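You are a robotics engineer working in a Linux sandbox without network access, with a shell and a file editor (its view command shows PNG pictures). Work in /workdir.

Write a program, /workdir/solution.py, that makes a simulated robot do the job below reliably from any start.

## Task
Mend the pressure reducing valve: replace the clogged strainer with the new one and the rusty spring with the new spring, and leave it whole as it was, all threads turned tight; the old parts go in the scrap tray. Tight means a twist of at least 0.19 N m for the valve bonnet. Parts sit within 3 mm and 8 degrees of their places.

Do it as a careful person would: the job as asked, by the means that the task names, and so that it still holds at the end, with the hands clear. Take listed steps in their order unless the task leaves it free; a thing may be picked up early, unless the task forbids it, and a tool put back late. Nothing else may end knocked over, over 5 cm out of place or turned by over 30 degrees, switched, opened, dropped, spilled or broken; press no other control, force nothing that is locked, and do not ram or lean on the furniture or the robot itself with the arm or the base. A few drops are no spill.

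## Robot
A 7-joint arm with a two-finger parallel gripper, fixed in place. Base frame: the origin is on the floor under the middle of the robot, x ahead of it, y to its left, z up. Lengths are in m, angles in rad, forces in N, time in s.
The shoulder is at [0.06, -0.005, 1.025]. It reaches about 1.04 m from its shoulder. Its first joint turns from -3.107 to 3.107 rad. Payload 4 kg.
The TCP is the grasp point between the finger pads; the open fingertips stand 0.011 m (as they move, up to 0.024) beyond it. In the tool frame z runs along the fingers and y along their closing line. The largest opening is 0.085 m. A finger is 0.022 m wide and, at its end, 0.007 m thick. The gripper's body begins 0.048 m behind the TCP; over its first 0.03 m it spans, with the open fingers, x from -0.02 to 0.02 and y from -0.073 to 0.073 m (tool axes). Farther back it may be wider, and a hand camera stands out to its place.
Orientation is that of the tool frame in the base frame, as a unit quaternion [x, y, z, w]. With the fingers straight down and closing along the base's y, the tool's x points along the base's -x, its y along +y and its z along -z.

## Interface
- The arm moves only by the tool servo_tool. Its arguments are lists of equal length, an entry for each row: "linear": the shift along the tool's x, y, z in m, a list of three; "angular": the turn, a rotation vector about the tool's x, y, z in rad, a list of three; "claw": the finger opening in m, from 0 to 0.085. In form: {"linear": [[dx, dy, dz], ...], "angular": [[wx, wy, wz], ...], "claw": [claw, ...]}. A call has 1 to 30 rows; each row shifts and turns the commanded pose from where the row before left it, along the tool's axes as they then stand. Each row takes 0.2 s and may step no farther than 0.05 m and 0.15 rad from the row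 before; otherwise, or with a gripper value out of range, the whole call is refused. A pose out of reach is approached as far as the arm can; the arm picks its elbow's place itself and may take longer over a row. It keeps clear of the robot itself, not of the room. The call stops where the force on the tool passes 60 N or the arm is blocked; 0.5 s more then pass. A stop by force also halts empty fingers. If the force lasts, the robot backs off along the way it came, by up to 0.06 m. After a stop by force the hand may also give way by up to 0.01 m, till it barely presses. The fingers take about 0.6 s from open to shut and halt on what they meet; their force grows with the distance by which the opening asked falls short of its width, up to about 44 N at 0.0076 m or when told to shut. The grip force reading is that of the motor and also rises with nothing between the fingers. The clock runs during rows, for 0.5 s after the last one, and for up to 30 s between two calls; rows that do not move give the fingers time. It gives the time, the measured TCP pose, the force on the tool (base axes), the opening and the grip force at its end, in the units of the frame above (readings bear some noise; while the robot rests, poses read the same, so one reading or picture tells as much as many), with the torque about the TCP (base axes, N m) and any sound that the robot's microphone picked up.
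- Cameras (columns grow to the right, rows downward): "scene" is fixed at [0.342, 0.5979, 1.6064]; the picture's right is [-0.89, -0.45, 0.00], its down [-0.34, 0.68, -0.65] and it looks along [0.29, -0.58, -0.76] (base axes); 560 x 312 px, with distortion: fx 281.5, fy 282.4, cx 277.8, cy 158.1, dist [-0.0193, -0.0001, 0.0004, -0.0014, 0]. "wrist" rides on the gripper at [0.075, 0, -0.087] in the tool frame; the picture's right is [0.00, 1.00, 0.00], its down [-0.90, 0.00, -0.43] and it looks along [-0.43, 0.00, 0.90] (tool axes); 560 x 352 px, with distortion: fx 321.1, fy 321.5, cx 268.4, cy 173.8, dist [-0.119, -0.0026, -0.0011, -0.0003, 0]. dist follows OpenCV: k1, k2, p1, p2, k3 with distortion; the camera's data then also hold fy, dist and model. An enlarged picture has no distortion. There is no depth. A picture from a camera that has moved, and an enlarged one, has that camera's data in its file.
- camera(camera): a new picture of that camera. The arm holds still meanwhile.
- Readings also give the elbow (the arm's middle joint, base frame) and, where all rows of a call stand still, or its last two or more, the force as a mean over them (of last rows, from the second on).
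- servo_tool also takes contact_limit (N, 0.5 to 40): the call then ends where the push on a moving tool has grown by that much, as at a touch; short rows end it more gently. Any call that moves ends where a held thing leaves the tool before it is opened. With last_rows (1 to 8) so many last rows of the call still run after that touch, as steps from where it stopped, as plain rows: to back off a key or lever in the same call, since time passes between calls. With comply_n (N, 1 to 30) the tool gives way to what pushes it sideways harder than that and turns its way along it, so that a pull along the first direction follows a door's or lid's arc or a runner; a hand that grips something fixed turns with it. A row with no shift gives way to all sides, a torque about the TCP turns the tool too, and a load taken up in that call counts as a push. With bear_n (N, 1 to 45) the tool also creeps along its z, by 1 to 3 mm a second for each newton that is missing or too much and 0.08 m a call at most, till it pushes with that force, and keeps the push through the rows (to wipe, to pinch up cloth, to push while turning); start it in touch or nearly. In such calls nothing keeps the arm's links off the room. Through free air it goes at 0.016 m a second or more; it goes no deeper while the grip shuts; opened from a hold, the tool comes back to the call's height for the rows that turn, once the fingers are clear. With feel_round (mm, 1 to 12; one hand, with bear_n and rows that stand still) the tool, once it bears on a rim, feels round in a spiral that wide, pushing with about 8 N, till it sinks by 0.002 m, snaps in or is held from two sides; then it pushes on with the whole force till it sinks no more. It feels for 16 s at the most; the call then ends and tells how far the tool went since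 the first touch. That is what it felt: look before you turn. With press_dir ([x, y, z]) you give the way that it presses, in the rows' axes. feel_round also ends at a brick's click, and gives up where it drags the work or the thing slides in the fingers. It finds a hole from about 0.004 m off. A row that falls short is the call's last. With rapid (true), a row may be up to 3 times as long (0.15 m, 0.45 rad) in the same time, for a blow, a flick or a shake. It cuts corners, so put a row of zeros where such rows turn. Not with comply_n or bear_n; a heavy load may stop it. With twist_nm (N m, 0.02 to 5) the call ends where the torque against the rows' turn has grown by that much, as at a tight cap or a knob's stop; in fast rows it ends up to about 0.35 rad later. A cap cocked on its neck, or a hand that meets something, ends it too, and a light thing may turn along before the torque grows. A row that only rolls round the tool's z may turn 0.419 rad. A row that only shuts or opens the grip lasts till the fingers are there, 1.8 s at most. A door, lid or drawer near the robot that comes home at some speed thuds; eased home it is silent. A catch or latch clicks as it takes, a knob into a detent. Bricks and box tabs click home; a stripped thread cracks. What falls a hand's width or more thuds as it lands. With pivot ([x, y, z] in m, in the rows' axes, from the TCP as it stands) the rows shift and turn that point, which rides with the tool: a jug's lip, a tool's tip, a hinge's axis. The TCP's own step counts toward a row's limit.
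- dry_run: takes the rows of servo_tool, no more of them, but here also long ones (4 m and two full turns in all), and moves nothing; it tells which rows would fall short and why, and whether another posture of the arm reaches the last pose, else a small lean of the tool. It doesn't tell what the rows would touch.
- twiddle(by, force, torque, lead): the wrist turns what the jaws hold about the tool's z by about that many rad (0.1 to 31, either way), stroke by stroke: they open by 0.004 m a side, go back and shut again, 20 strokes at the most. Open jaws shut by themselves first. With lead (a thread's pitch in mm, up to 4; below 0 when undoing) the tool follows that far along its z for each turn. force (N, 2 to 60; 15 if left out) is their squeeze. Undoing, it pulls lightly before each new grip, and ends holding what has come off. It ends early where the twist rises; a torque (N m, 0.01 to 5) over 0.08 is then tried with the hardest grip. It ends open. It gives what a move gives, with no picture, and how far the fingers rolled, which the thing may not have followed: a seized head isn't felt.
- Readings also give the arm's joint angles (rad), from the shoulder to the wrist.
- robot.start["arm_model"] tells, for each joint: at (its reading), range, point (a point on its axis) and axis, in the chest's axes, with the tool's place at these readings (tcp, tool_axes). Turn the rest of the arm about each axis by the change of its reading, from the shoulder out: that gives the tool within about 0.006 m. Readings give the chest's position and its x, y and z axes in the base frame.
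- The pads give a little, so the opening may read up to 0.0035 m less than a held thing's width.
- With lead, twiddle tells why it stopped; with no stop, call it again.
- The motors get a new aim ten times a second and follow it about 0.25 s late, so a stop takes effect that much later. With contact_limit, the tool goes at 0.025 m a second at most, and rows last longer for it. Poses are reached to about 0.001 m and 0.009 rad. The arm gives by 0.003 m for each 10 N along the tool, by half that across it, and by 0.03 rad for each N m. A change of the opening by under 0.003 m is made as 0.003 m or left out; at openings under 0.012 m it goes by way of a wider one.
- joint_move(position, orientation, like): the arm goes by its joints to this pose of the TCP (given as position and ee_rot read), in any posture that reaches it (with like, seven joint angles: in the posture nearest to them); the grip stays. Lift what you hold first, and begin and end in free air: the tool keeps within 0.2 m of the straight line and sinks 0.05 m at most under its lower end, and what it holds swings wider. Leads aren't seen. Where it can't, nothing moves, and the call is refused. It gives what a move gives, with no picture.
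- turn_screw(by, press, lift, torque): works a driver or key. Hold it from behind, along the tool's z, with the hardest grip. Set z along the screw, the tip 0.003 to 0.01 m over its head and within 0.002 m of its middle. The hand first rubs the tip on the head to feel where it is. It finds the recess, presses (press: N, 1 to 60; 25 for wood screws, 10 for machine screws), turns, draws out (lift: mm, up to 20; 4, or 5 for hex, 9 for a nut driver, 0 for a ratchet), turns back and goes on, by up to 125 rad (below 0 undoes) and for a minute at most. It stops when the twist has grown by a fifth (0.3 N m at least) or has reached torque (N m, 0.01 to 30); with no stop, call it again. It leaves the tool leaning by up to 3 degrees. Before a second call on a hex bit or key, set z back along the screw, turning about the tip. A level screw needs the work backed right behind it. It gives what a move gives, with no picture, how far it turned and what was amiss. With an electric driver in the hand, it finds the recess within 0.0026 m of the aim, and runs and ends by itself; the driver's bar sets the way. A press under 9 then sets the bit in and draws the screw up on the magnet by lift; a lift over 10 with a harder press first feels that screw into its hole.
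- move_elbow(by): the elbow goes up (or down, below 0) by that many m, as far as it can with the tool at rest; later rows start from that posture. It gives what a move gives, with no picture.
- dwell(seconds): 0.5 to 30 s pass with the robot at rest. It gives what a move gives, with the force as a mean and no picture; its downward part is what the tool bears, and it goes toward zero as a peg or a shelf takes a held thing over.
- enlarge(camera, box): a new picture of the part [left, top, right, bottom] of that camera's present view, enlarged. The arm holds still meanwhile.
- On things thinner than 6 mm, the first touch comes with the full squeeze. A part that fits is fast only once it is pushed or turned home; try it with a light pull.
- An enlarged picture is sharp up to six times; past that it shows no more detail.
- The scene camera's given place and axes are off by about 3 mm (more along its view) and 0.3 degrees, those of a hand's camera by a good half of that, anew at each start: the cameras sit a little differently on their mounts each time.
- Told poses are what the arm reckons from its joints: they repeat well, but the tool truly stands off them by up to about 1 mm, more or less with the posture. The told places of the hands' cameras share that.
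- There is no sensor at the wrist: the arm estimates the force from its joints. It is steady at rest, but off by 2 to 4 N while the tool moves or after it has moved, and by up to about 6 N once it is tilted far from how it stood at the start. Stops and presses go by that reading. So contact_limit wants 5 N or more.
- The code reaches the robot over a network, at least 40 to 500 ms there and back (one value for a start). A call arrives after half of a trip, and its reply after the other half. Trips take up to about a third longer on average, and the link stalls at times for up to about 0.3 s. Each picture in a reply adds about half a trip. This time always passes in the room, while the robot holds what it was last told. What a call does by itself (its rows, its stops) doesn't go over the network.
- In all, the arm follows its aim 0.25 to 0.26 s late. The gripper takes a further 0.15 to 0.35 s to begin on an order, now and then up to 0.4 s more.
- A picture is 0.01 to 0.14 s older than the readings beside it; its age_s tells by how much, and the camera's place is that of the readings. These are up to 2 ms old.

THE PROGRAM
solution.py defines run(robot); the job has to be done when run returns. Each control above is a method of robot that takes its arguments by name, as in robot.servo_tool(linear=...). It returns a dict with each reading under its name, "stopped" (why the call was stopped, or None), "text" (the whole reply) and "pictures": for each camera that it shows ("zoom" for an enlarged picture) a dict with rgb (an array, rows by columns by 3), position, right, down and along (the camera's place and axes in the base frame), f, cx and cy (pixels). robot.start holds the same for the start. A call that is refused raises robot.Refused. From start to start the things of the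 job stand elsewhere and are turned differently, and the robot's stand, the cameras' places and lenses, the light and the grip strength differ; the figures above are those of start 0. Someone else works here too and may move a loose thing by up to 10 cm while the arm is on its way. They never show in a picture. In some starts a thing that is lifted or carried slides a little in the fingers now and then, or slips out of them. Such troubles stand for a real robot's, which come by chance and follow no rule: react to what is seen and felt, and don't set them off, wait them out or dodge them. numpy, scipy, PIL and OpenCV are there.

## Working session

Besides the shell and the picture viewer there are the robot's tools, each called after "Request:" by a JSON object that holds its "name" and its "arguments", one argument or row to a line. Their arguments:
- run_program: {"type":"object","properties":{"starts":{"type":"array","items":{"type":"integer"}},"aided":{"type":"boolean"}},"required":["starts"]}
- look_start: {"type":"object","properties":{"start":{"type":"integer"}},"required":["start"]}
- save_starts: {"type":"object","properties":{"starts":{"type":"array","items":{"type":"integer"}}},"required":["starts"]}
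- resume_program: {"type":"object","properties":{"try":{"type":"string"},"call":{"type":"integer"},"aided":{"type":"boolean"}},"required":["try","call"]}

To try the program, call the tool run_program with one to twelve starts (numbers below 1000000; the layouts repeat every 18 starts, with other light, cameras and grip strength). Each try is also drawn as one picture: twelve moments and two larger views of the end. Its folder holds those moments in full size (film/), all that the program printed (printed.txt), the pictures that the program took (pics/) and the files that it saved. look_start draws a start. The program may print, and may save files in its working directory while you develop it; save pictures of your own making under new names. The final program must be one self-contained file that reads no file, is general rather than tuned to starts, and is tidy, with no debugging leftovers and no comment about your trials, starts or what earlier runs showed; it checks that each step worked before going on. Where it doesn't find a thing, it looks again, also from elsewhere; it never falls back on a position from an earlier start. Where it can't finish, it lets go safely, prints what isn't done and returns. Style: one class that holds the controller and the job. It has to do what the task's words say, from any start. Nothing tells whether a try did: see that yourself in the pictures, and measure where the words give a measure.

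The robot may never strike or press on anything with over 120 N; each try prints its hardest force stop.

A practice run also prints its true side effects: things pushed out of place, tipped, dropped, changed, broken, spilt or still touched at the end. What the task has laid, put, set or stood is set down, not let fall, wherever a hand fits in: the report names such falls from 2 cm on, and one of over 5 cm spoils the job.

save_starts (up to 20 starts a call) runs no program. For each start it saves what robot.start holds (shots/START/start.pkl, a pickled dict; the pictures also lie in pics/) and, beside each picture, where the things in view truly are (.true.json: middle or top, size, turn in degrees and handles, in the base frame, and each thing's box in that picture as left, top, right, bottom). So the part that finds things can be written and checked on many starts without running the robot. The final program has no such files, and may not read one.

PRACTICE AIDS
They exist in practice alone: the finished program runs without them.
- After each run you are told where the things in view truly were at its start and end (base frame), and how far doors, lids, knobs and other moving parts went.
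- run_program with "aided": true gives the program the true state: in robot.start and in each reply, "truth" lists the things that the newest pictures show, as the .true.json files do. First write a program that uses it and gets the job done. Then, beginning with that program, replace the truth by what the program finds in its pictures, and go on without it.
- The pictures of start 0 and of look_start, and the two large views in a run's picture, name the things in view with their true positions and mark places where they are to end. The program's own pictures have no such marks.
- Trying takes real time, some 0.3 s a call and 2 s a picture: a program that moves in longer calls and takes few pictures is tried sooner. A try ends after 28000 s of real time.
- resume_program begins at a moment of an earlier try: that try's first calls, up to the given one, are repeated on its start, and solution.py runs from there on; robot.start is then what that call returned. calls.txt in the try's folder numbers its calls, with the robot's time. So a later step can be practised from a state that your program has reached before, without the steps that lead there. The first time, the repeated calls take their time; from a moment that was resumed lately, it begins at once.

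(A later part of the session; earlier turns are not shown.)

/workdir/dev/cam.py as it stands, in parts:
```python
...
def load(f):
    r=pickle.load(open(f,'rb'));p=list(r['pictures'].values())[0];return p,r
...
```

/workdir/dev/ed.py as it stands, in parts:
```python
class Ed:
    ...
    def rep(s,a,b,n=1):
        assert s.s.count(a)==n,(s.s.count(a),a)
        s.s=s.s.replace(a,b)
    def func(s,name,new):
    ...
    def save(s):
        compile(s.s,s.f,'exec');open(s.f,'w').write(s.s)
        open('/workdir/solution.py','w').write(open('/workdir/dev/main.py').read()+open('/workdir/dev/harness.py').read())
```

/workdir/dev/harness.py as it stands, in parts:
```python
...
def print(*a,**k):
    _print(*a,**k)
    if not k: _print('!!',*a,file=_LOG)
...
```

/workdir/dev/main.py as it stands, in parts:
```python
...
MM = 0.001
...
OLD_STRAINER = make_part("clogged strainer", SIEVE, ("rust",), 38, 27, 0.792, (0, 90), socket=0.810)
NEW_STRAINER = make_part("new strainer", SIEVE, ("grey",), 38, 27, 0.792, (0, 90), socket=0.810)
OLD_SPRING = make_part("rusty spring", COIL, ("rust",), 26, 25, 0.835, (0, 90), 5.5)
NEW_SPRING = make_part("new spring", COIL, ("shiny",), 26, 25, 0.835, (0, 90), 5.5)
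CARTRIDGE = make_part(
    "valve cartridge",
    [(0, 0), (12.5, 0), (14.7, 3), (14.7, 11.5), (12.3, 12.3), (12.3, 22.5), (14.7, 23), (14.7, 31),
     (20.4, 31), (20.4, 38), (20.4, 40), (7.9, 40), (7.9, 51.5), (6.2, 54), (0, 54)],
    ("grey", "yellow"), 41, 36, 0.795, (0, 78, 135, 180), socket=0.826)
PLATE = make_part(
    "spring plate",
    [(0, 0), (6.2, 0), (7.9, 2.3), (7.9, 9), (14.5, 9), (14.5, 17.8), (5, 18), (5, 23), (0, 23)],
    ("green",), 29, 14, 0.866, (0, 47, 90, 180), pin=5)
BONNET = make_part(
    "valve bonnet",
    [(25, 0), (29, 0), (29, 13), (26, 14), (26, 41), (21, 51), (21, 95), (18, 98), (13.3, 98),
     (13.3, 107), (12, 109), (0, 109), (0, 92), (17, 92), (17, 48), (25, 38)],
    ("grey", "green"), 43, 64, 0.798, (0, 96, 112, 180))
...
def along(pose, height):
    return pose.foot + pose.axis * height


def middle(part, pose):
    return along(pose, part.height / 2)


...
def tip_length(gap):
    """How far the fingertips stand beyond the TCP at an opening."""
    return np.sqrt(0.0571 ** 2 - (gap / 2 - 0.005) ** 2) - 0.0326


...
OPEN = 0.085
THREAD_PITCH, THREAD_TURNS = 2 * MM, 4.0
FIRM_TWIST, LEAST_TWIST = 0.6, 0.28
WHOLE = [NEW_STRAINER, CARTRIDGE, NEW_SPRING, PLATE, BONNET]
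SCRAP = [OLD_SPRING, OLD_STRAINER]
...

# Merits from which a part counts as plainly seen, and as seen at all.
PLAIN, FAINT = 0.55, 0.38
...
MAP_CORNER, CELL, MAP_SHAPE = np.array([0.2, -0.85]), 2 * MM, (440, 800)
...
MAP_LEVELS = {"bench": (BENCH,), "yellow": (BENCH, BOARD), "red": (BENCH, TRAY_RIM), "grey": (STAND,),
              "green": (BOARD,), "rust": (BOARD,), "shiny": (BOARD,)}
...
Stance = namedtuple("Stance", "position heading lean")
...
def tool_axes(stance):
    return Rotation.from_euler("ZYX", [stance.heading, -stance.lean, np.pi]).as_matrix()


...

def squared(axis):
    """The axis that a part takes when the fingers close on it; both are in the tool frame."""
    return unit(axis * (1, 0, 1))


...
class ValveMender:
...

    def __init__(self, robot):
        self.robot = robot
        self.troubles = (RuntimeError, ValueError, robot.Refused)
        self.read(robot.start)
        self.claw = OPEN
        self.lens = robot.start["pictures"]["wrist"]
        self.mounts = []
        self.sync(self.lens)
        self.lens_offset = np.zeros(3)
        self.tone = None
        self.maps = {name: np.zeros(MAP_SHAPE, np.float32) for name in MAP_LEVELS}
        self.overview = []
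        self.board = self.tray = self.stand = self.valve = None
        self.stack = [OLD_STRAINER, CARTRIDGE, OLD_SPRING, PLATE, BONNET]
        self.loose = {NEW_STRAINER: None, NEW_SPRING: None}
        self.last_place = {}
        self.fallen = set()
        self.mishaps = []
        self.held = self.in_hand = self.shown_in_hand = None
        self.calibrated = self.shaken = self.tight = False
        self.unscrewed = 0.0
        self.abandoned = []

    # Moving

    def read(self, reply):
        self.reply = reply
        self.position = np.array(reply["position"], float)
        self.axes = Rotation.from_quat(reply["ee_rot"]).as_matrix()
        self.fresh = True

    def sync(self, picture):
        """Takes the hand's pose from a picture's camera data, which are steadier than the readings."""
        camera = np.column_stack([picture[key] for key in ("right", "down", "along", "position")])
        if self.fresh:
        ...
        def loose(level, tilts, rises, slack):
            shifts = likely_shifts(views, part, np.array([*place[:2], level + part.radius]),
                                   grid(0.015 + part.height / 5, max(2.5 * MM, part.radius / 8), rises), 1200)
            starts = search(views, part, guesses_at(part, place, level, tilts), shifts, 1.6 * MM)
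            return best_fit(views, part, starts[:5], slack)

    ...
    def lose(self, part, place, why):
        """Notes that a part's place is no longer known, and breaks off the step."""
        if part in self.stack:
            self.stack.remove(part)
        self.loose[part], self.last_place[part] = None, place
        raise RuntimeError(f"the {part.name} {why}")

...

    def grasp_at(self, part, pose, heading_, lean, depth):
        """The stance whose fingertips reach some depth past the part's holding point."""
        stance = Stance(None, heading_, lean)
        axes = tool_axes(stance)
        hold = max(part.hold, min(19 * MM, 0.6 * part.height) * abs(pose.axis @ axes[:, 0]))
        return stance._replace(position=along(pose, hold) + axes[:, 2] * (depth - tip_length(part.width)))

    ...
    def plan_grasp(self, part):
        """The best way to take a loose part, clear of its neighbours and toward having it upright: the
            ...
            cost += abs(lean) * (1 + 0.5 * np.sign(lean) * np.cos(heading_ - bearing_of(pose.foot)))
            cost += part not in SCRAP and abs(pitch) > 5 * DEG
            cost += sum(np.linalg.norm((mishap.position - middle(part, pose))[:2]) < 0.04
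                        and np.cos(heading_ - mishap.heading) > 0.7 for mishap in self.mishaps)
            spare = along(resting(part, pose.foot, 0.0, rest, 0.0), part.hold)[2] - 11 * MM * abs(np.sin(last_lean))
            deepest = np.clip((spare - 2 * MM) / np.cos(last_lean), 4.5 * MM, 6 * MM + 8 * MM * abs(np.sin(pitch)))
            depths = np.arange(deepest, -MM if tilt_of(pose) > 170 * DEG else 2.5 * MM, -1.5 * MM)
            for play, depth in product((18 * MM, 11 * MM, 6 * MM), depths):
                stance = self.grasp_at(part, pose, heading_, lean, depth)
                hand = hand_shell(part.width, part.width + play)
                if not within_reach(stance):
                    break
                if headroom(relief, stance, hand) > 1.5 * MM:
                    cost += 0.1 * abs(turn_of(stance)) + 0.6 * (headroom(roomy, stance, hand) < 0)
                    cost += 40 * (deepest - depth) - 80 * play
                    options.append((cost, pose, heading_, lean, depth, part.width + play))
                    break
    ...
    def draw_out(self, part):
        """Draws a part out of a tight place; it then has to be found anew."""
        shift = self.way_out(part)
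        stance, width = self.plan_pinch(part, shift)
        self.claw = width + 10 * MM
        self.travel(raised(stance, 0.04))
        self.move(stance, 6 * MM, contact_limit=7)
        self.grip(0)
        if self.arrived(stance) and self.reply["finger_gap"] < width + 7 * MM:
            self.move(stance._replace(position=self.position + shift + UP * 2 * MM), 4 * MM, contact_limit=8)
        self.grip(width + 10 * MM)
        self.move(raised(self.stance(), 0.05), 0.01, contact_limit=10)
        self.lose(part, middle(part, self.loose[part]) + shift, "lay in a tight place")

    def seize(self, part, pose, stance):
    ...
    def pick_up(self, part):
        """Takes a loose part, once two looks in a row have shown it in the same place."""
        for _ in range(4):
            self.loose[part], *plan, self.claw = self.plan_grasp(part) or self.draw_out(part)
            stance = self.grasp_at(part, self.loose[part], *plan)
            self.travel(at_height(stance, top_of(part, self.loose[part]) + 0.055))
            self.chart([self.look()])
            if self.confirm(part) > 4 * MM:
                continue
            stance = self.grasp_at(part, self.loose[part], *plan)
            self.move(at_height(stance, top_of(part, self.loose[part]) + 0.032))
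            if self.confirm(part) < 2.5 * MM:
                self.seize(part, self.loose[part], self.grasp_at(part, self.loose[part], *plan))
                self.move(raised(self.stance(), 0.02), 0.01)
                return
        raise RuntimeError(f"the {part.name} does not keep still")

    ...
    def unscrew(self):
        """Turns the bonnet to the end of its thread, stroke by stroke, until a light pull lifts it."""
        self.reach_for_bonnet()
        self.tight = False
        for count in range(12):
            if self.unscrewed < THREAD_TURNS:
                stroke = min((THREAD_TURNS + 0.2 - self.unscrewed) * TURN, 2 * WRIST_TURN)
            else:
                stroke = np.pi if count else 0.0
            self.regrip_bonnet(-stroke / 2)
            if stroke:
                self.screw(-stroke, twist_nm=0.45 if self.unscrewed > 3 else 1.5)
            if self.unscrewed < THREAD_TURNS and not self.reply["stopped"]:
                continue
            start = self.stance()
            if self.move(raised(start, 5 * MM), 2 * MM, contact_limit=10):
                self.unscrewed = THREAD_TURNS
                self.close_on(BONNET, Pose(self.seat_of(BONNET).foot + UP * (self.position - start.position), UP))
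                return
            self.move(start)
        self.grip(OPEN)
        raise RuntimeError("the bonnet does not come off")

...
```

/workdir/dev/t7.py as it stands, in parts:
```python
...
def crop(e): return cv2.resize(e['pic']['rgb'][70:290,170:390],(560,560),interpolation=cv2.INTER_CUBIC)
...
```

```bash
cd /workdir/dev; python - <<'EOF'
import ast,re,collections
src=open('main.py').read()
t=ast.parse(src)
names=collections.Counter()
for n in ast.walk(t):
    if isinstance(n,ast.Name) and isinstance(n.ctx,ast.Load): names[n.id]+=1
    if isinstance(n,ast.Attribute) and isinstance(n.ctx,ast.Load): names['.'+n.attr]+=1
for n in t.body:
    if isinstance(n,ast.FunctionDef) and not names[n.name]: print('unused func',n.name)
    if isinstance(n,(ast.Import,ast.ImportFrom)):
        for a in n.names:
            if not names[a.asname or a.name]: print('unused import',a.name)
    if isinstance(n,ast.Assign):
        for x in ast.walk(n.targets[0]):
            if isinstance(x,ast.Name) and not names[x.id]: print('unused const',x.id)
    if isinstance(n,ast.ClassDef):
        for m in n.body:
            if isinstance(m,ast.FunctionDef):
                if not names['.'+m.name]: print('unused method',m.name)
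for n in ast.walk(t):
    if isinstance(n,ast.Attribute) and isinstance(n.ctx,ast.Store) and not names['.'+n.attr]: print('unused attr',n.attr)
    if isinstance(n,ast.FunctionDef):
        loads={x.id for x in ast.walk(n) if isinstance(x,ast.Name) and isinstance(x.ctx,ast.Load)}
        stores={x.id for x in ast.walk(n) if isinstance(x,ast.Name) and isinstance(x.ctx,ast.Store)}|{a.arg for a in n.args.args}
        u=stores-loads-{'_'}
        if u: print(n.name,'unused',u)
print([n.name for n in ast.walk(t) if isinstance(n,ast.FunctionDef) and not ast.get_docstring(n)])
EOF
cat ed.py
```

```text
unused method __init__
grasp_at unused {'self'}
['outline_of', 'unit', 'heading', 'wrap', 'tilt_of', 'along', 'middle', 'revolve', 'circle', 'top_of', 'project', 'normals_in', 'chroma', 'disc', 'merit', 'grid', 'verdict', 'tool_axes', 'bearing_of', 'raised', 'at_height', 'cells_of', 'around', 'grown', 'distance_within', 'slab_axes', 'first', 'is_symmetric', 'flipped', 'run', 'contrast', '__init__', 'read', 'stance', 'rows', 'move', 'grip', 'arrived', 'travel', 'can_travel', 'contorted', 'held_pose', 'seat_of', 'hide_valve', 'cloth', 'let_go', 'lower_and_let_go', 'check_stack', 'topmost', 'bonnet_stance', 'reach_for_bonnet', 'retighten', 'in_tray', 'move_aside', 'remove', 'prepare', 'run', 'seated', 'loose', 'cost', 'feasible']
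class Ed:
    def __init__(s,f='/workdir/dev/main.py'): s.f=f;s.s=open(f).read()
    def rep(s,a,b,n=1):
        assert s.s.count(a)==n,(s.s.count(a),a)
        s.s=s.s.replace(a,b)
    def func(s,name,new):
        "replace a def (top-level or method) by new text"
        import re
        m=list(re.finditer(r'^( *)def %s\('%name,s.s,re.M));assert len(m)>=1,name
        m=m[0];ind=len(m.group(1));lines=s.s[m.start():].split('\n');k=1
        while k<len(lines) and (not lines[k].strip() or len(lines[k])-len(lines[k].lstrip())>ind): k+=1
        while not lines[k-1].strip(): k-=1
        end=m.start()+len('\n'.join(lines[:k]))
        s.s=s.s[:m.start()]+new.strip('\n')+s.s[end:] if new.strip() else s.s[:m.start()]+s.s[end:].lstrip('\n')
    def save(s):
        compile(s.s,s.f,'exec');open(s.f,'w').write(s.s)
        open('/workdir/solution.py','w').write(open('/workdir/dev/main.py').read()+open('/workdir/dev/harness.py').read())
```

```bash
cd /workdir/dev; cp main.py main_035.py; python - <<'EOF'
from ed import Ed
e=Ed()
e.func('grasp_at','')
e.s=e.s.replace('self.grasp_at(','grasp_at(')
e.rep('''def squared(axis):''','''def grasp_at(part, pose, heading_, lean, depth):
    """The stance whose fingertips reach some depth past the part's holding point."""
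    stance = Stance(None, heading_, lean)
    axes = tool_axes(stance)
    hold = max(part.hold, min(19 * MM, 0.6 * part.height) * abs(pose.axis @ axes[:, 0]))
    return stance._replace(position=along(pose, hold) + axes[:, 2] * (depth - tip_length(part.width)))


def squared(axis):''')
e.rep('''            self.loose[part], *plan, self.claw = self.plan_grasp(part) or self.draw_out(part)
''','''            grasp = self.plan_grasp(part)
            if grasp is None:
                self.lose(part, self.draw_out(part), "lay in a tight place")
            self.loose[part], *plan, self.claw = grasp
''')
e.rep('''"""Draws a part out of a tight place; it then has to be found anew."""''','''"""Draws a part out of a tight place; gives where it is then to be sought."""''')
e.rep('''        self.lose(part, middle(part, self.loose[part]) + shift, "lay in a tight place")
''','''        return middle(part, self.loose[part]) + shift
''')
e.rep('''FIRM_TWIST, LEAST_TWIST = 0.6, 0.28
''','''''')
e.rep('''# Merits from which''','''# Twists in N m: the bonnet is tight at the firm one, or at the least one if that lasts while the fingers
# slip. Undoing stops at the breakaway one, and at the light one near the thread's end.
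FIRM_TWIST, LEAST_TWIST, BREAKAWAY_TWIST, LIGHT_TWIST = 0.6, 0.28, 1.5, 0.45

# Merits from which''')
e.rep("twist_nm=0.45 if self.unscrewed > 3 else 1.5","twist_nm=LIGHT_TWIST if self.unscrewed > THREAD_TURNS - 1 else BREAKAWAY_TWIST")
e.func('__init__','''
    def __init__(self, robot):
        self.robot = robot
        self.troubles = (RuntimeError, ValueError, robot.Refused)
        self.read(robot.start)
        self.claw = OPEN

        # The hand's camera: its picture at the start, its place on the hand, and the error of that place.
        self.lens = robot.start["pictures"]["wrist"]
        self.mounts = []
        self.sync(self.lens)
        self.lens_offset = np.zeros(3)

        # The bench: its colour, each tint's map, the last survey's views, and the fixed things on it.
        self.tone = None
        self.maps = {name: np.zeros(MAP_SHAPE, np.float32) for name in MAP_LEVELS}
        self.overview = []
        self.board = self.tray = self.stand = self.valve = None

        # The parts: in the valve from the bottom up, or loose with their poses (None while not known).
        self.stack = [OLD_STRAINER, CARTRIDGE, OLD_SPRING, PLATE, BONNET]
        self.loose = {NEW_STRAINER: None, NEW_SPRING: None}
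        self.last_place = {}
        self.fallen = set()
        self.abandoned = []

        # The part in the fingers, its pose in the tool frame, and that pose as the camera shows it.
        self.held = self.in_hand = self.shown_in_hand = None

        # How the job stands: the turns by which the bonnet is undone, and the stances where steps failed.
        self.calibrated = self.shaken = self.tight = False
        self.unscrewed = 0.0
        self.mishaps = []
''')
e.save()
EOF
awk 'length>120' main.py | wc -l; grep -n -A3 "# Handling" main.py; cp main.py ../solution.py; python -c "import ast;ast.parse(open('/workdir/solution.py').read())"; md5sum main.py ../solution.py
```

```text
0
1151:    # Handling
1152-
1153-    def approaches(self, part):
1154-        """Ways to come at a loose part: its pose (either end up, if they are alike), heading and lean."""
64bf81dd149565be2e29be82fa6017fa  main.py
64bf81dd149565be2e29be82fa6017fa  ../solution.py
```

Request:
{"name": "run_program", "arguments": {
  "starts": [100,101,102,103,104,105,106,107,108,109],
  "aided": false
}}

```text
start 100: the program ran to its end; ended at 482 s after 293 calls; force stops 0; side effects: none; picture: runs/036_start100/film.png
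truly, at the start (base frame, m): new strainer middle [0.48, 0.047, 0.774], turned 105.0 degrees; new spring middle [0.423, -0.002, 0.777], turned 116.0 degrees; valve bonnet middle [0.515, -0.21, 0.853], turned -90.0 degrees; scrap top [0.503, 0.259, 0.744], turned -89.0 degrees
truly, at the end (base frame, m): valve bonnet middle [0.515, -0.21, 0.853], turned -155.0 degrees; clogged strainer middle [0.464, 0.239, 0.761], turned -34.0 degrees; rusty spring middle [0.516, 0.239, 0.764], turned -38.0 degrees; scrap top [0.503, 0.259, 0.744], turned -89.0 degrees; spares board middle [0.527, 0.039, 0.748], turned -85.0 degrees; reducing valve leaflet middle [0.792, 0.031, 0.873], turned -91.0 degrees; reducing valve stand middle [0.515, -0.21, 0.775], turned -90.0 degrees
217 s: the valve cartridge slipped out of the fingers
The bonnet was turned 4.01 times, up to 0.65 N m.
The valve is mended.

start 101: the program ran to its end; ended at 492 s after 283 calls; force stops 0; side effects: none; picture: runs/036_start101/film.png
truly, at the start (base frame, m): new strainer middle [0.571, 0.144, 0.774], turned -97.0 degrees; new spring middle [0.629, 0.006, 0.777], turned 163.0 degrees; valve bonnet middle [0.665, -0.16, 0.853], turned -90.0 degrees; scrap top [0.671, 0.312, 0.744], turned -87.0 degrees
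truly, at the end (base frame, m): valve bonnet middle [0.665, -0.16, 0.853], turned -155.0 degrees; clogged strainer middle [0.621, 0.286, 0.761], turned -48.0 degrees; rusty spring middle [0.665, 0.29, 0.764], turned -49.0 degrees; scrap top [0.671, 0.312, 0.744], turned -87.0 degrees; spares board middle [0.686, 0.083, 0.748], turned -91.0 degrees; reducing valve stand middle [0.665, -0.16, 0.775], turned -90.0 degrees
The bonnet was turned 4.01 times, up to 0.88 N m.
The valve is mended.

start 102: the program ran to its end; ended at 566 s after 352 calls; force stops 0; side effects: none; picture: runs/036_start102/film.png
truly, at the start (base frame, m): new strainer middle [0.581, 0.049, 0.774], turned 119.0 degrees; new spring middle [0.551, -0.058, 0.777], turned -95.0 degrees; valve bonnet middle [0.615, -0.26, 0.853], turned -90.0 degrees; scrap top [0.636, 0.218, 0.744], turned -87.0 degrees
truly, at the end (base frame, m): valve bonnet middle [0.615, -0.26, 0.853], turned -153.0 degrees; clogged strainer middle [0.662, 0.194, 0.761], turned -46.0 degrees; rusty spring middle [0.609, 0.195, 0.764], turned -29.0 degrees; scrap top [0.636, 0.218, 0.744], turned -87.0 degrees; spares board middle [0.634, -0.026, 0.748], turned -95.0 degrees
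193 s: the rusty spring slipped out of the fingers
315 s: the valve cartridge is not where it was
The bonnet was turned 4.05 times, up to 0.87 N m.
The valve is mended.

start 103: the program ran to its end; ended at 453 s after 280 calls; force stops 0; side effects: none; picture: runs/036_start103/film.png
truly, at the start (base frame, m): new strainer middle [0.476, 0.104, 0.774], turned -11.0 degrees; new spring middle [0.415, 0.13, 0.777], turned -16.0 degrees; valve bonnet middle [0.515, -0.16, 0.853], turned -90.0 degrees; scrap top [0.471, 0.29, 0.744], turned -91.0 degrees; reducing valve stand middle [0.515, -0.16, 0.775], turned -90.0 degrees
truly, at the end (base frame, m): valve bonnet middle [0.515, -0.16, 0.853], turned -160.0 degrees; clogged strainer middle [0.464, 0.271, 0.761], turned -37.0 degrees; rusty spring middle [0.516, 0.274, 0.764], turned -40.0 degrees; scrap top [0.471, 0.29, 0.744], turned -91.0 degrees; spares board middle [0.523, 0.087, 0.748], turned -85.0 degrees; reducing valve stand middle [0.515, -0.16, 0.775], turned -90.0 degrees; reducing valve leaflet middle [0.796, 0.123, 0.873], turned -81.0 degrees
The bonnet was turned 4.01 times, up to 0.65 N m.
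The valve is mended.

start 104: the program ran to its end; ended at 491 s after 279 calls; force stops 0; side effects: none; picture: runs/036_start104/film.png
truly, at the start (base frame, m): new strainer middle [0.583, 0.071, 0.774], turned 5.0 degrees; new spring middle [0.634, 0.013, 0.777], turned -86.0 degrees; valve bonnet middle [0.665, -0.16, 0.853], turned -90.0 degrees; scrap top [0.658, 0.312, 0.744], turned -58.0 degrees
truly, at the end (base frame, m): valve bonnet middle [0.665, -0.16, 0.853], turned -156.0 degrees; clogged strainer middle [0.672, 0.294, 0.761], turned -59.0 degrees; rusty spring middle [0.628, 0.266, 0.764], turned -50.0 degrees; scrap top [0.658, 0.312, 0.744], turned -58.0 degrees; spares board middle [0.686, 0.08, 0.748], turned -91.0 degrees; reducing valve stand middle [0.665, -0.16, 0.775], turned -90.0 degrees
The bonnet was turned 4.00 times, up to 0.83 N m.
The valve is mended.

start 105: the program ran to its end; ended at 551 s after 326 calls; force stops 0; side effects: none; picture: runs/036_start105/film.png
truly, at the start (base frame, m): new strainer middle [0.458, 0.153, 0.774], turned 150.0 degrees; new spring middle [0.482, 0.029, 0.752], turned 4.0 degrees; valve bonnet middle [0.515, -0.11, 0.853], turned -90.0 degrees; scrap top [0.474, 0.368, 0.744], turned -95.0 degrees
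truly, at the end (base frame, m): valve bonnet middle [0.515, -0.11, 0.853], turned -154.0 degrees; clogged strainer middle [0.464, 0.342, 0.761], turned -37.0 degrees; rusty spring middle [0.515, 0.343, 0.764], turned -38.0 degrees; scrap top [0.474, 0.368, 0.744], turned -95.0 degrees; reducing valve stand middle [0.515, -0.11, 0.775], turned -90.0 degrees; spares board middle [0.502, 0.137, 0.748], turned -93.0 degrees; reducing valve leaflet middle [0.809, 0.017, 0.873], turned -75.0 degrees
261 s: the new strainer is not where it was
The bonnet was turned 4.01 times, up to 0.90 N m.
The valve is mended.

start 106: the program ran to its end; ended at 5481 s after 918 calls; force stops 0; side effects: none; picture: runs/036_start106/film.png
truly, at the start (base frame, m): new strainer middle [0.567, 0.047, 0.774], turned 179.0 degrees; new spring middle [0.514, -0.001, 0.777], turned 14.0 degrees; valve bonnet middle [0.615, -0.21, 0.853], turned -90.0 degrees; scrap top [0.576, 0.271, 0.744], turned -86.0 degrees
truly, at the end (base frame, m): new strainer middle [0.616, -0.209, 0.809], turned 152.0 degrees; valve cartridge middle [0.616, -0.21, 0.822], turned -90.0 degrees; new spring middle [0.617, -0.209, 0.855], turned -14.0 degrees; spring plate middle [0.617, -0.209, 0.877], turned -89.0 degrees; valve bonnet middle [1.106, -0.213, 0.766], turned -146.0 degrees; clogged strainer middle [0.621, 0.251, 0.761], turned -38.0 degrees; rusty spring middle [0.569, 0.251, 0.764], turned -44.0 degrees; scrap top [0.576, 0.271, 0.744], turned -86.0 degrees; spares board middle [0.614, 0.037, 0.748], turned -86.0 degrees
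406 s: the valve bonnet slipped out of the fingers
1022 s: the valve bonnet is nowhere to be seen
1675 s: the valve bonnet is nowhere to be seen
2335 s: the valve bonnet is nowhere to be seen
2963 s: the valve bonnet is nowhere to be seen
3600 s: the valve bonnet is nowhere to be seen
4215 s: the valve bonnet is nowhere to be seen
4821 s: the valve bonnet is nowhere to be seen
5455 s: the valve bonnet is nowhere to be seen
Not done: the valve bonnet is not in the valve; the bonnet is not tightened

start 107: the program ran to its end; ended at 448 s after 279 calls; force stops 0; side effects: none; picture: runs/036_start107/film.png
truly, at the start (base frame, m): new strainer middle [0.605, 0.07, 0.774], turned -179.0 degrees; new spring middle [0.669, 0.07, 0.777], turned -111.0 degrees; valve bonnet middle [0.715, -0.21, 0.853], turned -90.0 degrees; scrap top [0.683, 0.27, 0.744], turned -84.0 degrees
truly, at the end (base frame, m): valve bonnet middle [0.715, -0.21, 0.853], turned -157.0 degrees; clogged strainer middle [0.725, 0.251, 0.761], turned -52.0 degrees; rusty spring middle [0.685, 0.251, 0.764], turned -50.0 degrees; scrap top [0.683, 0.27, 0.744], turned -84.0 degrees
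The bonnet was turned 4.00 times, up to 1.01 N m.
The valve is mended.

start 108: the program ran to its end; ended at 515 s after 284 calls; force stops 0; side effects: none; picture: runs/036_start108/film.png
truly, at the start (base frame, m): new strainer middle [0.56, 0.128, 0.774], turned -139.0 degrees; new spring middle [0.624, 0.012, 0.777], turned 49.0 degrees; valve bonnet middle [0.665, -0.16, 0.853], turned -90.0 degrees; scrap top [0.665, 0.305, 0.744], turned -62.0 degrees; reducing valve stand middle [0.665, -0.16, 0.775], turned -90.0 degrees
truly, at the end (base frame, m): valve bonnet middle [0.665, -0.16, 0.853], turned -156.0 degrees; clogged strainer middle [0.68, 0.286, 0.761], turned -50.0 degrees; rusty spring middle [0.632, 0.266, 0.764], turned -48.0 degrees; scrap top [0.665, 0.305, 0.744], turned -62.0 degrees; spares board middle [0.656, 0.066, 0.748], turned -85.0 degrees; reducing valve stand middle [0.665, -0.16, 0.775], turned -90.0 degrees
The bonnet was turned 4.01 times, up to 0.78 N m.
The valve is mended.

start 109: the program ran to its end; ended at 591 s after 347 calls; force stops 0; side effects: none; picture: runs/036_start109/film.png
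truly, at the start (base frame, m): new strainer middle [0.406, 0.041, 0.774], turned -30.0 degrees; new spring middle [0.447, 0.125, 0.752], turned -3.0 degrees; valve bonnet middle [0.515, -0.21, 0.853], turned -90.0 degrees; scrap top [0.517, 0.223, 0.744], turned -95.0 degrees; scrap tray middle [0.517, 0.223, 0.755], turned -95.0 degrees
truly, at the end (base frame, m): valve bonnet middle [0.515, -0.21, 0.853], turned -156.0 degrees; clogged strainer middle [0.473, 0.202, 0.761], turned -39.0 degrees; rusty spring middle [0.525, 0.202, 0.764], turned -43.0 degrees; scrap top [0.517, 0.223, 0.744], turned -95.0 degrees; spares board middle [0.52, 0.018, 0.748], turned -86.0 degrees; reducing valve stand middle [0.515, -0.21, 0.775], turned -90.0 degrees; reducing valve leaflet middle [0.819, 0.083, 0.873], turned -84.0 degrees
318 s: the new spring is not where it was
The bonnet was turned 4.06 times, up to 0.72 N m.
The valve is mended.
```

View /workdir/runs/036_start106/film.png

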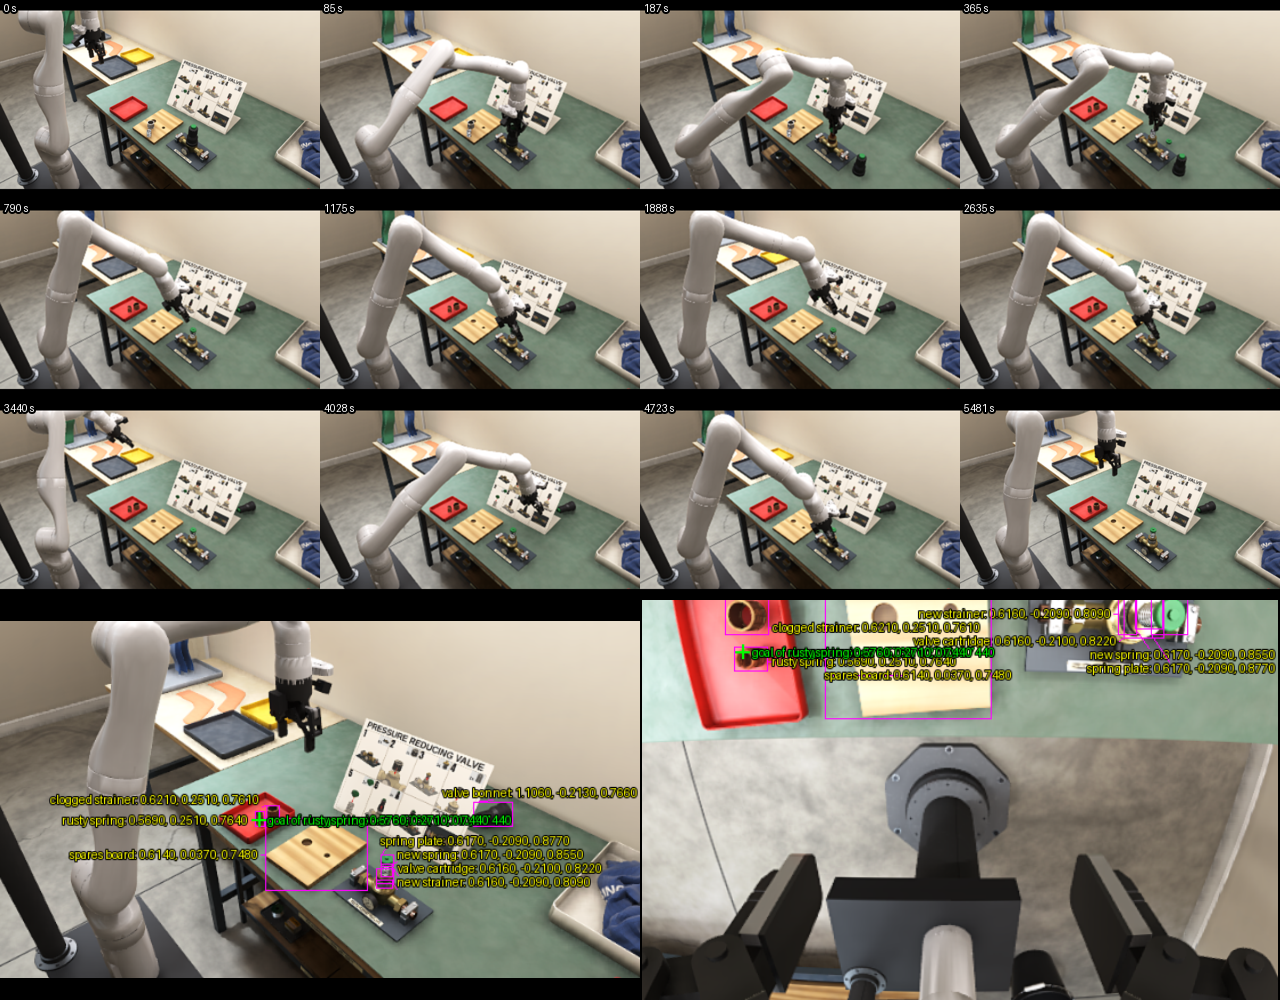

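```bash
cd /workdir/runs/036_start106; ls; ls pics | wc -l; ls film; awk -F'[ :]' '{print}' calls.txt | sed -n 225,275p | cut -c1-200
```

```text
calls.txt
film
film.png
pics
printed.txt
solution.py
796
00_0s.png
01_85s.png
02_187s.png
03_365s.png
04_790s.png
05_1175s.png
06_1888s.png
07_2635s.png
08_3440s.png
09_4028s.png
10_4723s.png
11_5481s.png
225 412.2 s joint_move
226 414.0 s servo_tool
227 414.4 s enlarge
228 417.6 s joint_move
229 418.0 s enlarge
230 422.1 s joint_move
231 422.5 s enlarge
232 426.2 s joint_move
233 426.5 s enlarge
234 430.2 s joint_move
235 463.2 s servo_tool
236 463.6 s enlarge
237 465.7 s servo_tool
238 466.1 s enlarge
239 498.5 s servo_tool
240 498.9 s enlarge
241 501.6 s servo_tool
242 501.9 s enlarge
243 534.1 s servo_tool
244 534.4 s enlarge
245 536.9 s servo_tool
246 537.2 s enlarge
247 569.0 s servo_tool
248 569.4 s enlarge
249 571.5 s servo_tool
250 571.9 s enlarge
251 603.4 s servo_tool
252 603.7 s enlarge
253 605.9 s servo_tool
254 606.2 s enlarge
255 631.5 s servo_tool
256 635.2 s joint_move
257 635.6 s enlarge
258 638.5 s joint_move
259 638.8 s enlarge
260 643.3 s joint_move
261 643.6 s enlarge
262 647.2 s joint_move
263 647.5 s enlarge
264 651.9 s joint_move
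265 685.6 s servo_tool
266 686.0 s enlarge
267 688.5 s servo_tool
268 688.9 s enlarge
269 720.0 s servo_tool
270 720.3 s enlarge
271 723.0 s servo_tool
272 723.3 s enlarge
273 755.6 s servo_tool
274 756.0 s enlarge
275 758.2 s servo_tool
```

```bash
cd /workdir/runs/036_start106; sed -n 205,226p calls.txt | cut -c1-200; ls pics | sed -n 150,200p | grep -v json | tr '\n' ' '
```

```text
205 380.6 s enlarge
206 382.2 s servo_tool
207 382.5 s enlarge
208 384.0 s servo_tool
209 386.2 s servo_tool
210 387.6 s servo_tool
211 389.1 s servo_tool
212 390.5 s servo_tool
213 390.8 s enlarge
214 393.8 s servo_tool
215 394.1 s enlarge
216 395.0 s enlarge
217 396.6 s servo_tool
218 397.0 s enlarge
219 400.6 s servo_tool
220 402.5 s servo_tool
221 402.8 s enlarge
222 404.7 s servo_tool
223 406.5 s servo_tool
224 408.1 s servo_tool
225 412.2 s joint_move
226 414.0 s servo_tool
255_zoom.png 258_zoom.png 265_zoom.png 267_zoom.png 269_zoom.png 271_zoom.png 276_zoom.png 278_zoom.png 281_zoom.png 283_zoom.png 286_zoom.png 288_zoom.png 291_zoom.png 293_zoom.png 296_zoom.png 298_zoom.png 302_zoom.png 304_zoom.png 306_zoom.png 308_zoom.png 312_zoom.png 314_zoom.png 316_zoom.png 319_zoom.png 321_zoom.png 323_zoom.png 
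```

```bash
cd /workdir/runs/036_start106; cat pics/255_zoom.json | head -c 600; echo; ls pics | grep png | awk -F_ '$1>=200 && $1<=240' | tr '\n' ' '; cat ../../dev/mont.py | head -20
```

```text
{"position": [0.6786, -0.4231, 0.9675], "right": [-0.5635, -0.8261, -0.0025], "down": [-0.7462, 0.5078, 0.4305], "along": [-0.3543, 0.2444, -0.9026], "f": 467.7, "cx": 277.8, "cy": 193.4, "age_s": 0.023}
200_zoom.png 203_zoom.png 209_zoom.png 211_zoom.png 212_zoom.png 214_zoom.png 218_zoom.png 221_zoom.png 223_zoom.png 229_zoom.png 232_zoom.png 233_zoom.png 235_zoom.png 238_zoom.png import pickle,json,numpy as np
from PIL import Image,ImageDraw
for cam in ['scene','wrist']:
  for part in range(2):
    ims=[]
    for s in range(part*9,part*9+9):
        d=pickle.load(open(f'shots/{s}/start.pkl','rb'))
        im=Image.fromarray(d['pictures'][cam]['rgb']);ImageDraw.Draw(im).text((3,3),str(s),fill=(255,255,0));ims.append(im)
    w,h=ims[0].size
    M=Image.new('RGB',(w*3,h*3))
    for i,im in enumerate(ims):M.paste(im,((i%3)*w,(i//3)*h))
    M.save(f'dev/m_{cam}{part}.png')
for s in range(18):
    d=pickle.load(open(f'shots/{s}/start.pkl','rb'))
    print(s,d['position'],d['pictures']['scene']['position'],d['pictures']['wrist']['f'],d['pictures']['wrist']['rgb'].shape)
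    seen=set()
    for cam in ['scene','wrist']:
      for t in json.load(open(f'shots/{s}/pics/000_{cam}.true.json'))['things']:
        if t['name'] in seen: continue
        seen.add(t['name'])
```

```bash
cd /workdir/runs/036_start106; python - <<'EOF'
from PIL import Image,ImageDraw
import json
ns=[218,221,223,229,232,233,235,238,243]
import glob,os
fs=[f for f in sorted(glob.glob('pics/*.png')) if 218<=int(os.path.basename(f).split('_')[0])<=256][:12]
M=Image.new('RGB',(420*4,264*3))
for i,f in enumerate(fs):
    im=Image.open(f).resize((420,264));ImageDraw.Draw(im).text((3,3),f,fill=(255,255,0));M.paste(im,(i%4*420,i//4*264))
    print(f,json.load(open(f[:-3]+'json'))['position'])
M.save('/workdir/dev/a.png')
EOF
```

```text
pics/218_zoom.png [0.5874, -0.0004, 0.8867]
pics/221_zoom.png [0.6551, -0.2236, 0.9956]
pics/223_zoom.png [0.6857, -0.2339, 0.9905]
pics/229_zoom.png [0.6855, -0.2346, 1.0041]
pics/232_zoom.png [0.7941, -0.2611, 0.9038]
pics/233_zoom.png [0.794, -0.2611, 0.9042]
pics/235_zoom.png [0.7933, -0.2602, 0.8806]
pics/238_zoom.png [0.7947, -0.2602, 0.8596]
pics/241_zoom.png [0.6603, -0.2248, 1.0122]
pics/243_zoom.png [0.6862, -0.235, 1.0064]
pics/250_zoom.png [0.6847, -0.2362, 1.0209]
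pics/252_zoom.png [0.6782, -0.4226, 0.9896]
```

View /workdir/dev/a.png

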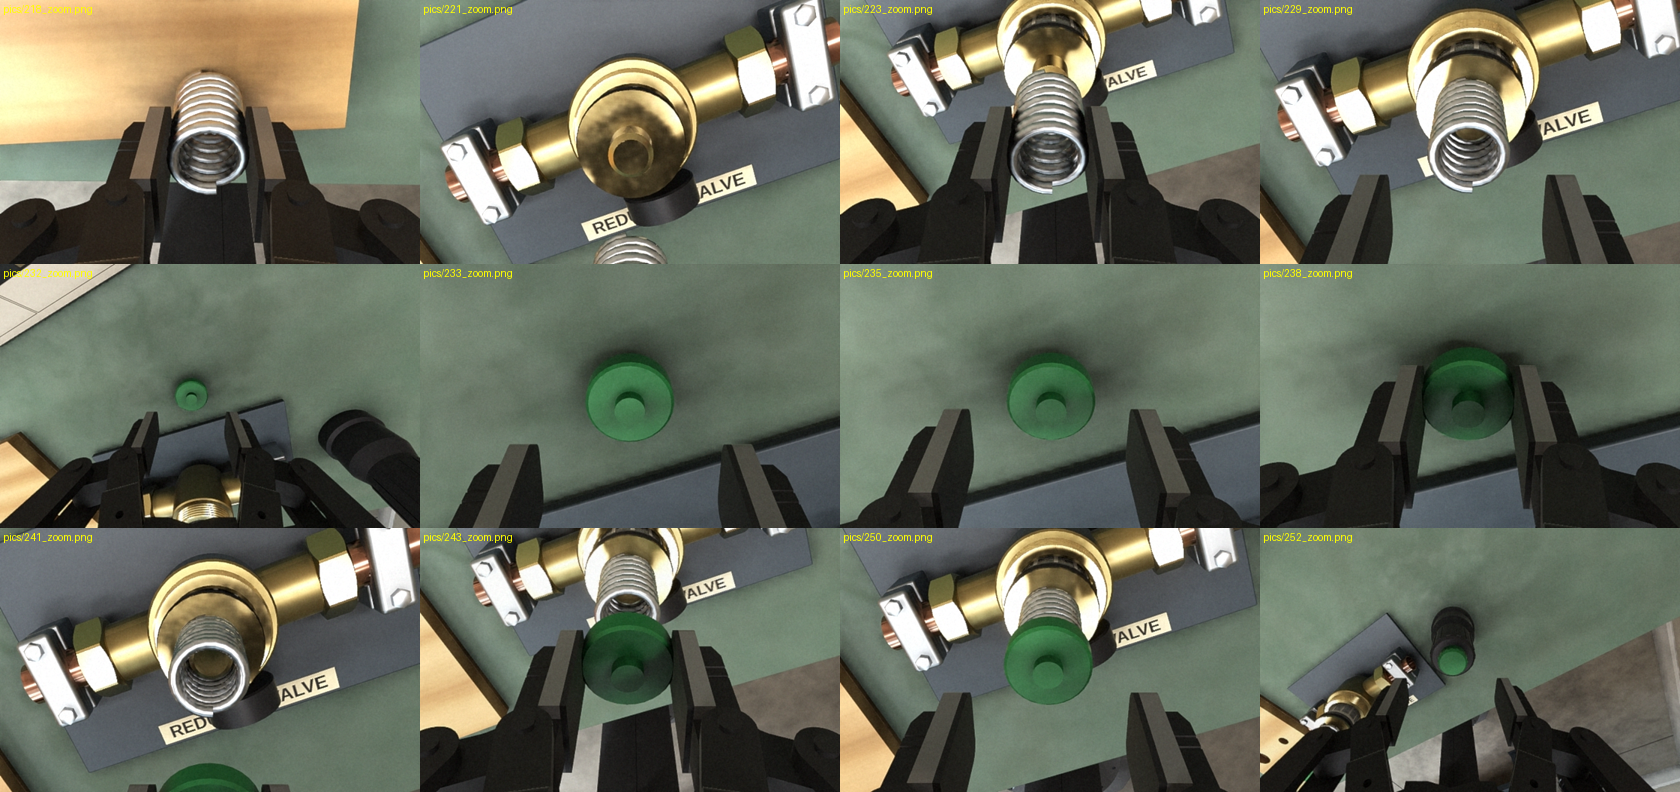

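```bash
cd /workdir/runs/036_start106; python - <<'EOF'
from PIL import Image,ImageDraw
import json
import glob,os
fs=[f for f in sorted(glob.glob('pics/*.png'),key=lambda f:int(os.path.basename(f).split('_')[0])) if 252<=int(os.path.basename(f).split('_')[0])<=300][:12]
M=Image.new('RGB',(420*4,264*3))
for i,f in enumerate(fs):
    im=Image.open(f).resize((420,264));ImageDraw.Draw(im).text((3,3),f,fill=(255,255,0));M.paste(im,(i%4*420,i//4*264))
    print(f,json.load(open(f[:-3]+'json'))['position'])
M.save('/workdir/dev/a.png')
EOF
```

```text
pics/252_zoom.png [0.6782, -0.4226, 0.9896]
pics/253_zoom.png [0.6782, -0.4224, 0.9898]
pics/255_zoom.png [0.6786, -0.4231, 0.9675]
pics/258_zoom.png [0.6786, -0.422, 0.9066]
pics/265_zoom.png [0.5517, -0.4497, 1.2504]
pics/267_zoom.png [0.5511, -0.1691, 1.2503]
pics/269_zoom.png [0.5521, 0.1111, 1.25]
pics/271_zoom.png [0.5519, 0.3903, 1.2497]
pics/276_zoom.png [0.5946, -0.1683, 1.0652]
pics/278_zoom.png [0.6864, -0.1956, 1.0428]
pics/281_zoom.png [0.6053, -0.3312, 1.0484]
pics/283_zoom.png [0.6865, -0.3793, 1.022]
```

View /workdir/dev/a.png

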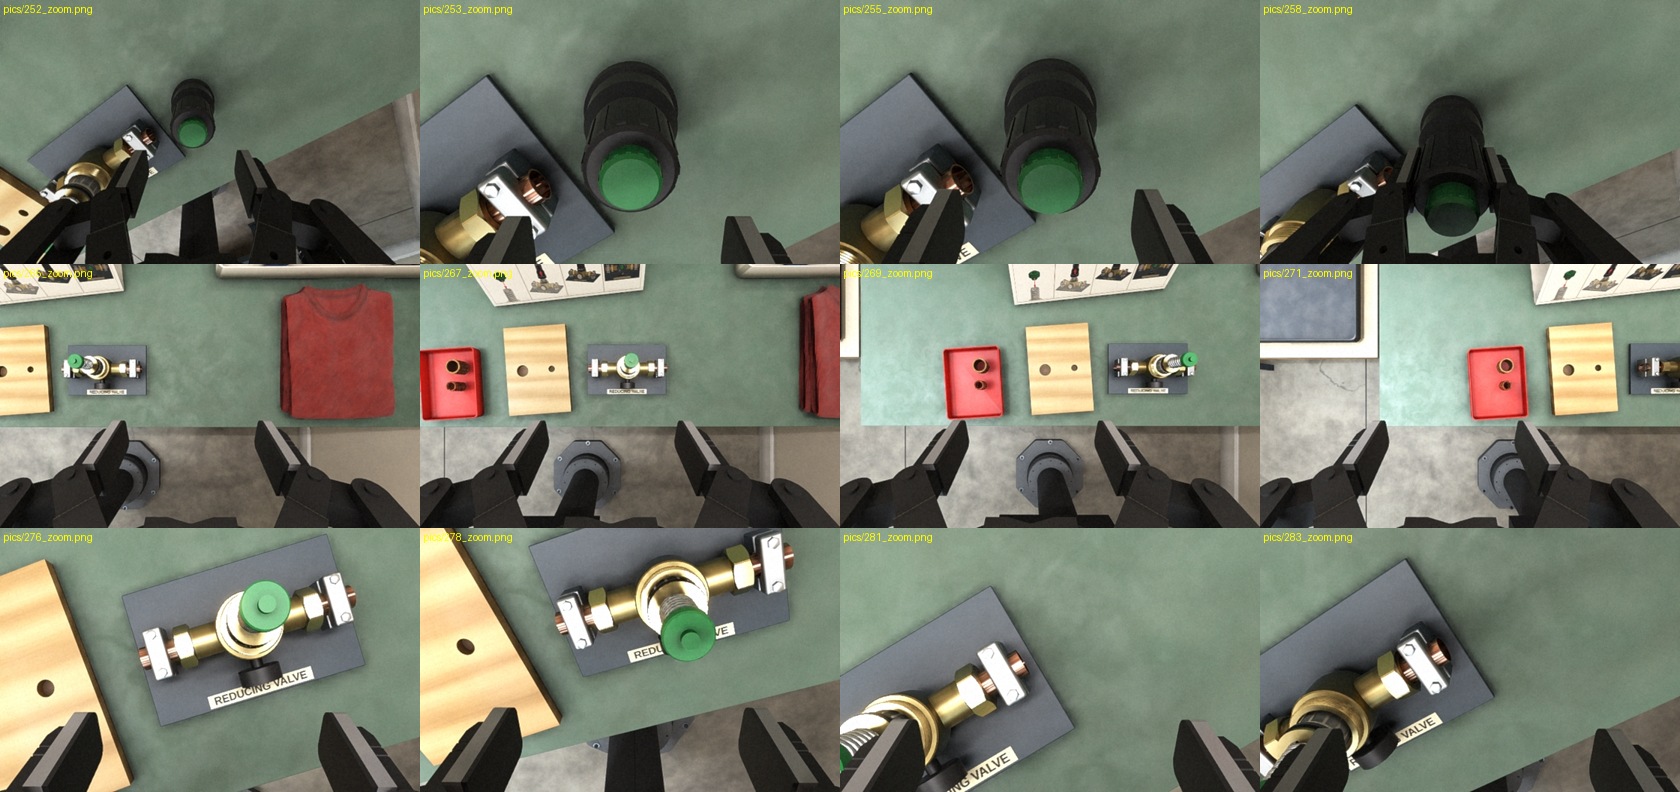

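```bash
cd /workdir; cp solution.py dev/main_036.py; cat > solution.py <<'EOF'
def run(robot):
    print(robot.start["text"][:900])
    for k in range(4):
        o=robot.camera(camera="scene")
        print(o["time"],[(t["name"],t["centre"],t.get("tilt")) for t in o.get("truth",[]) if "bonnet" in t["name"]])
EOF
python - <<'EOF'
from PIL import Image,ImageDraw
ss=[100,101,102,103,104,105,107,108,109]
M=Image.new('RGB',(640*3,400*3))
for i,s in enumerate(ss):
    im=Image.open(f'/workdir/runs/036_start{s}/film.png').crop((0,600,640,1000));ImageDraw.Draw(im).text((3,3),str(s),fill=(255,255,0));M.paste(im,(i%3*640,i//3*400))
M.save('/workdir/dev/b.png')
EOF
```

```text
(no output)
```

Request:
{"name": "resume_program", "arguments": {
  "try": "036_start106",
  "call": 223,
  "aided": true
}}

```text
start 106: the program crashed; ended at 407 s after 1 calls; force stops 0; side effects: none; picture: runs/037_start106/film.png
truly, at the start (base frame, m): new strainer middle [0.567, 0.047, 0.774], turned 179.0 degrees; new spring middle [0.514, -0.001, 0.777], turned 14.0 degrees; valve bonnet middle [0.615, -0.21, 0.853], turned -90.0 degrees; scrap top [0.576, 0.271, 0.744], turned -86.0 degrees
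truly, at the end (base frame, m): new strainer middle [0.616, -0.209, 0.809], turned 152.0 degrees; valve cartridge middle [0.616, -0.21, 0.822], turned -90.0 degrees; new spring middle [0.617, -0.209, 0.855], turned -14.0 degrees; spring plate middle [0.617, -0.209, 0.877], turned -89.0 degrees; valve bonnet middle [0.835, -0.373, 0.766], turned 167.0 degrees; clogged strainer middle [0.621, 0.251, 0.761], turned -38.0 degrees; rusty spring middle [0.569, 0.251, 0.764], turned -44.0 degrees; scrap top [0.576, 0.271, 0.744], turned -86.0 degrees; reducing valve stand middle [0.615, -0.21, 0.775], turned -90.0 degrees; spares board middle [0.614, 0.037, 0.748], turned -86.0 degrees; reducing valve leaflet middle [0.911, -0.037, 0.873], turned -84.0 degrees
time: 406.5
position: [0.6043, -0.3298, 0.9128]
ee_rot: [0.966, -0.26, 0.002, 0.001]
force: [-0.4, -1.2, -1.0]
moment: [0.29, 0.06, 0.07]
finger_gap: 0.0
grip_force: 26.5
joint angles: [-0.693, 0.929, -0.396, 0.878, 0.321, 1.381, -0.14]
elbow: [0.3139, -0.219, 1.2791]
joints allow a turn about the tool's z of: [3.316, -3.491]
chest position: [-0.0001, -0.0001, 1.0247]
chest axes: [[1.0, 0.0, 0.0], [0.0, 1.0, 0.0], [0.0, 0.0, 1.0]]
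stopped in row 4: the held thing left the tool; the commanded pose is now the measured one
Traceback (most recent call last):
  File "solution.py", line 5, in run
    print(o["time"],[(t["name"],t["centre"],t.get("tilt")) for t in o.get("truth",[]) if "bonnet" in t["name"]])
          ~^^^^^^^^
KeyError: 'time'
```

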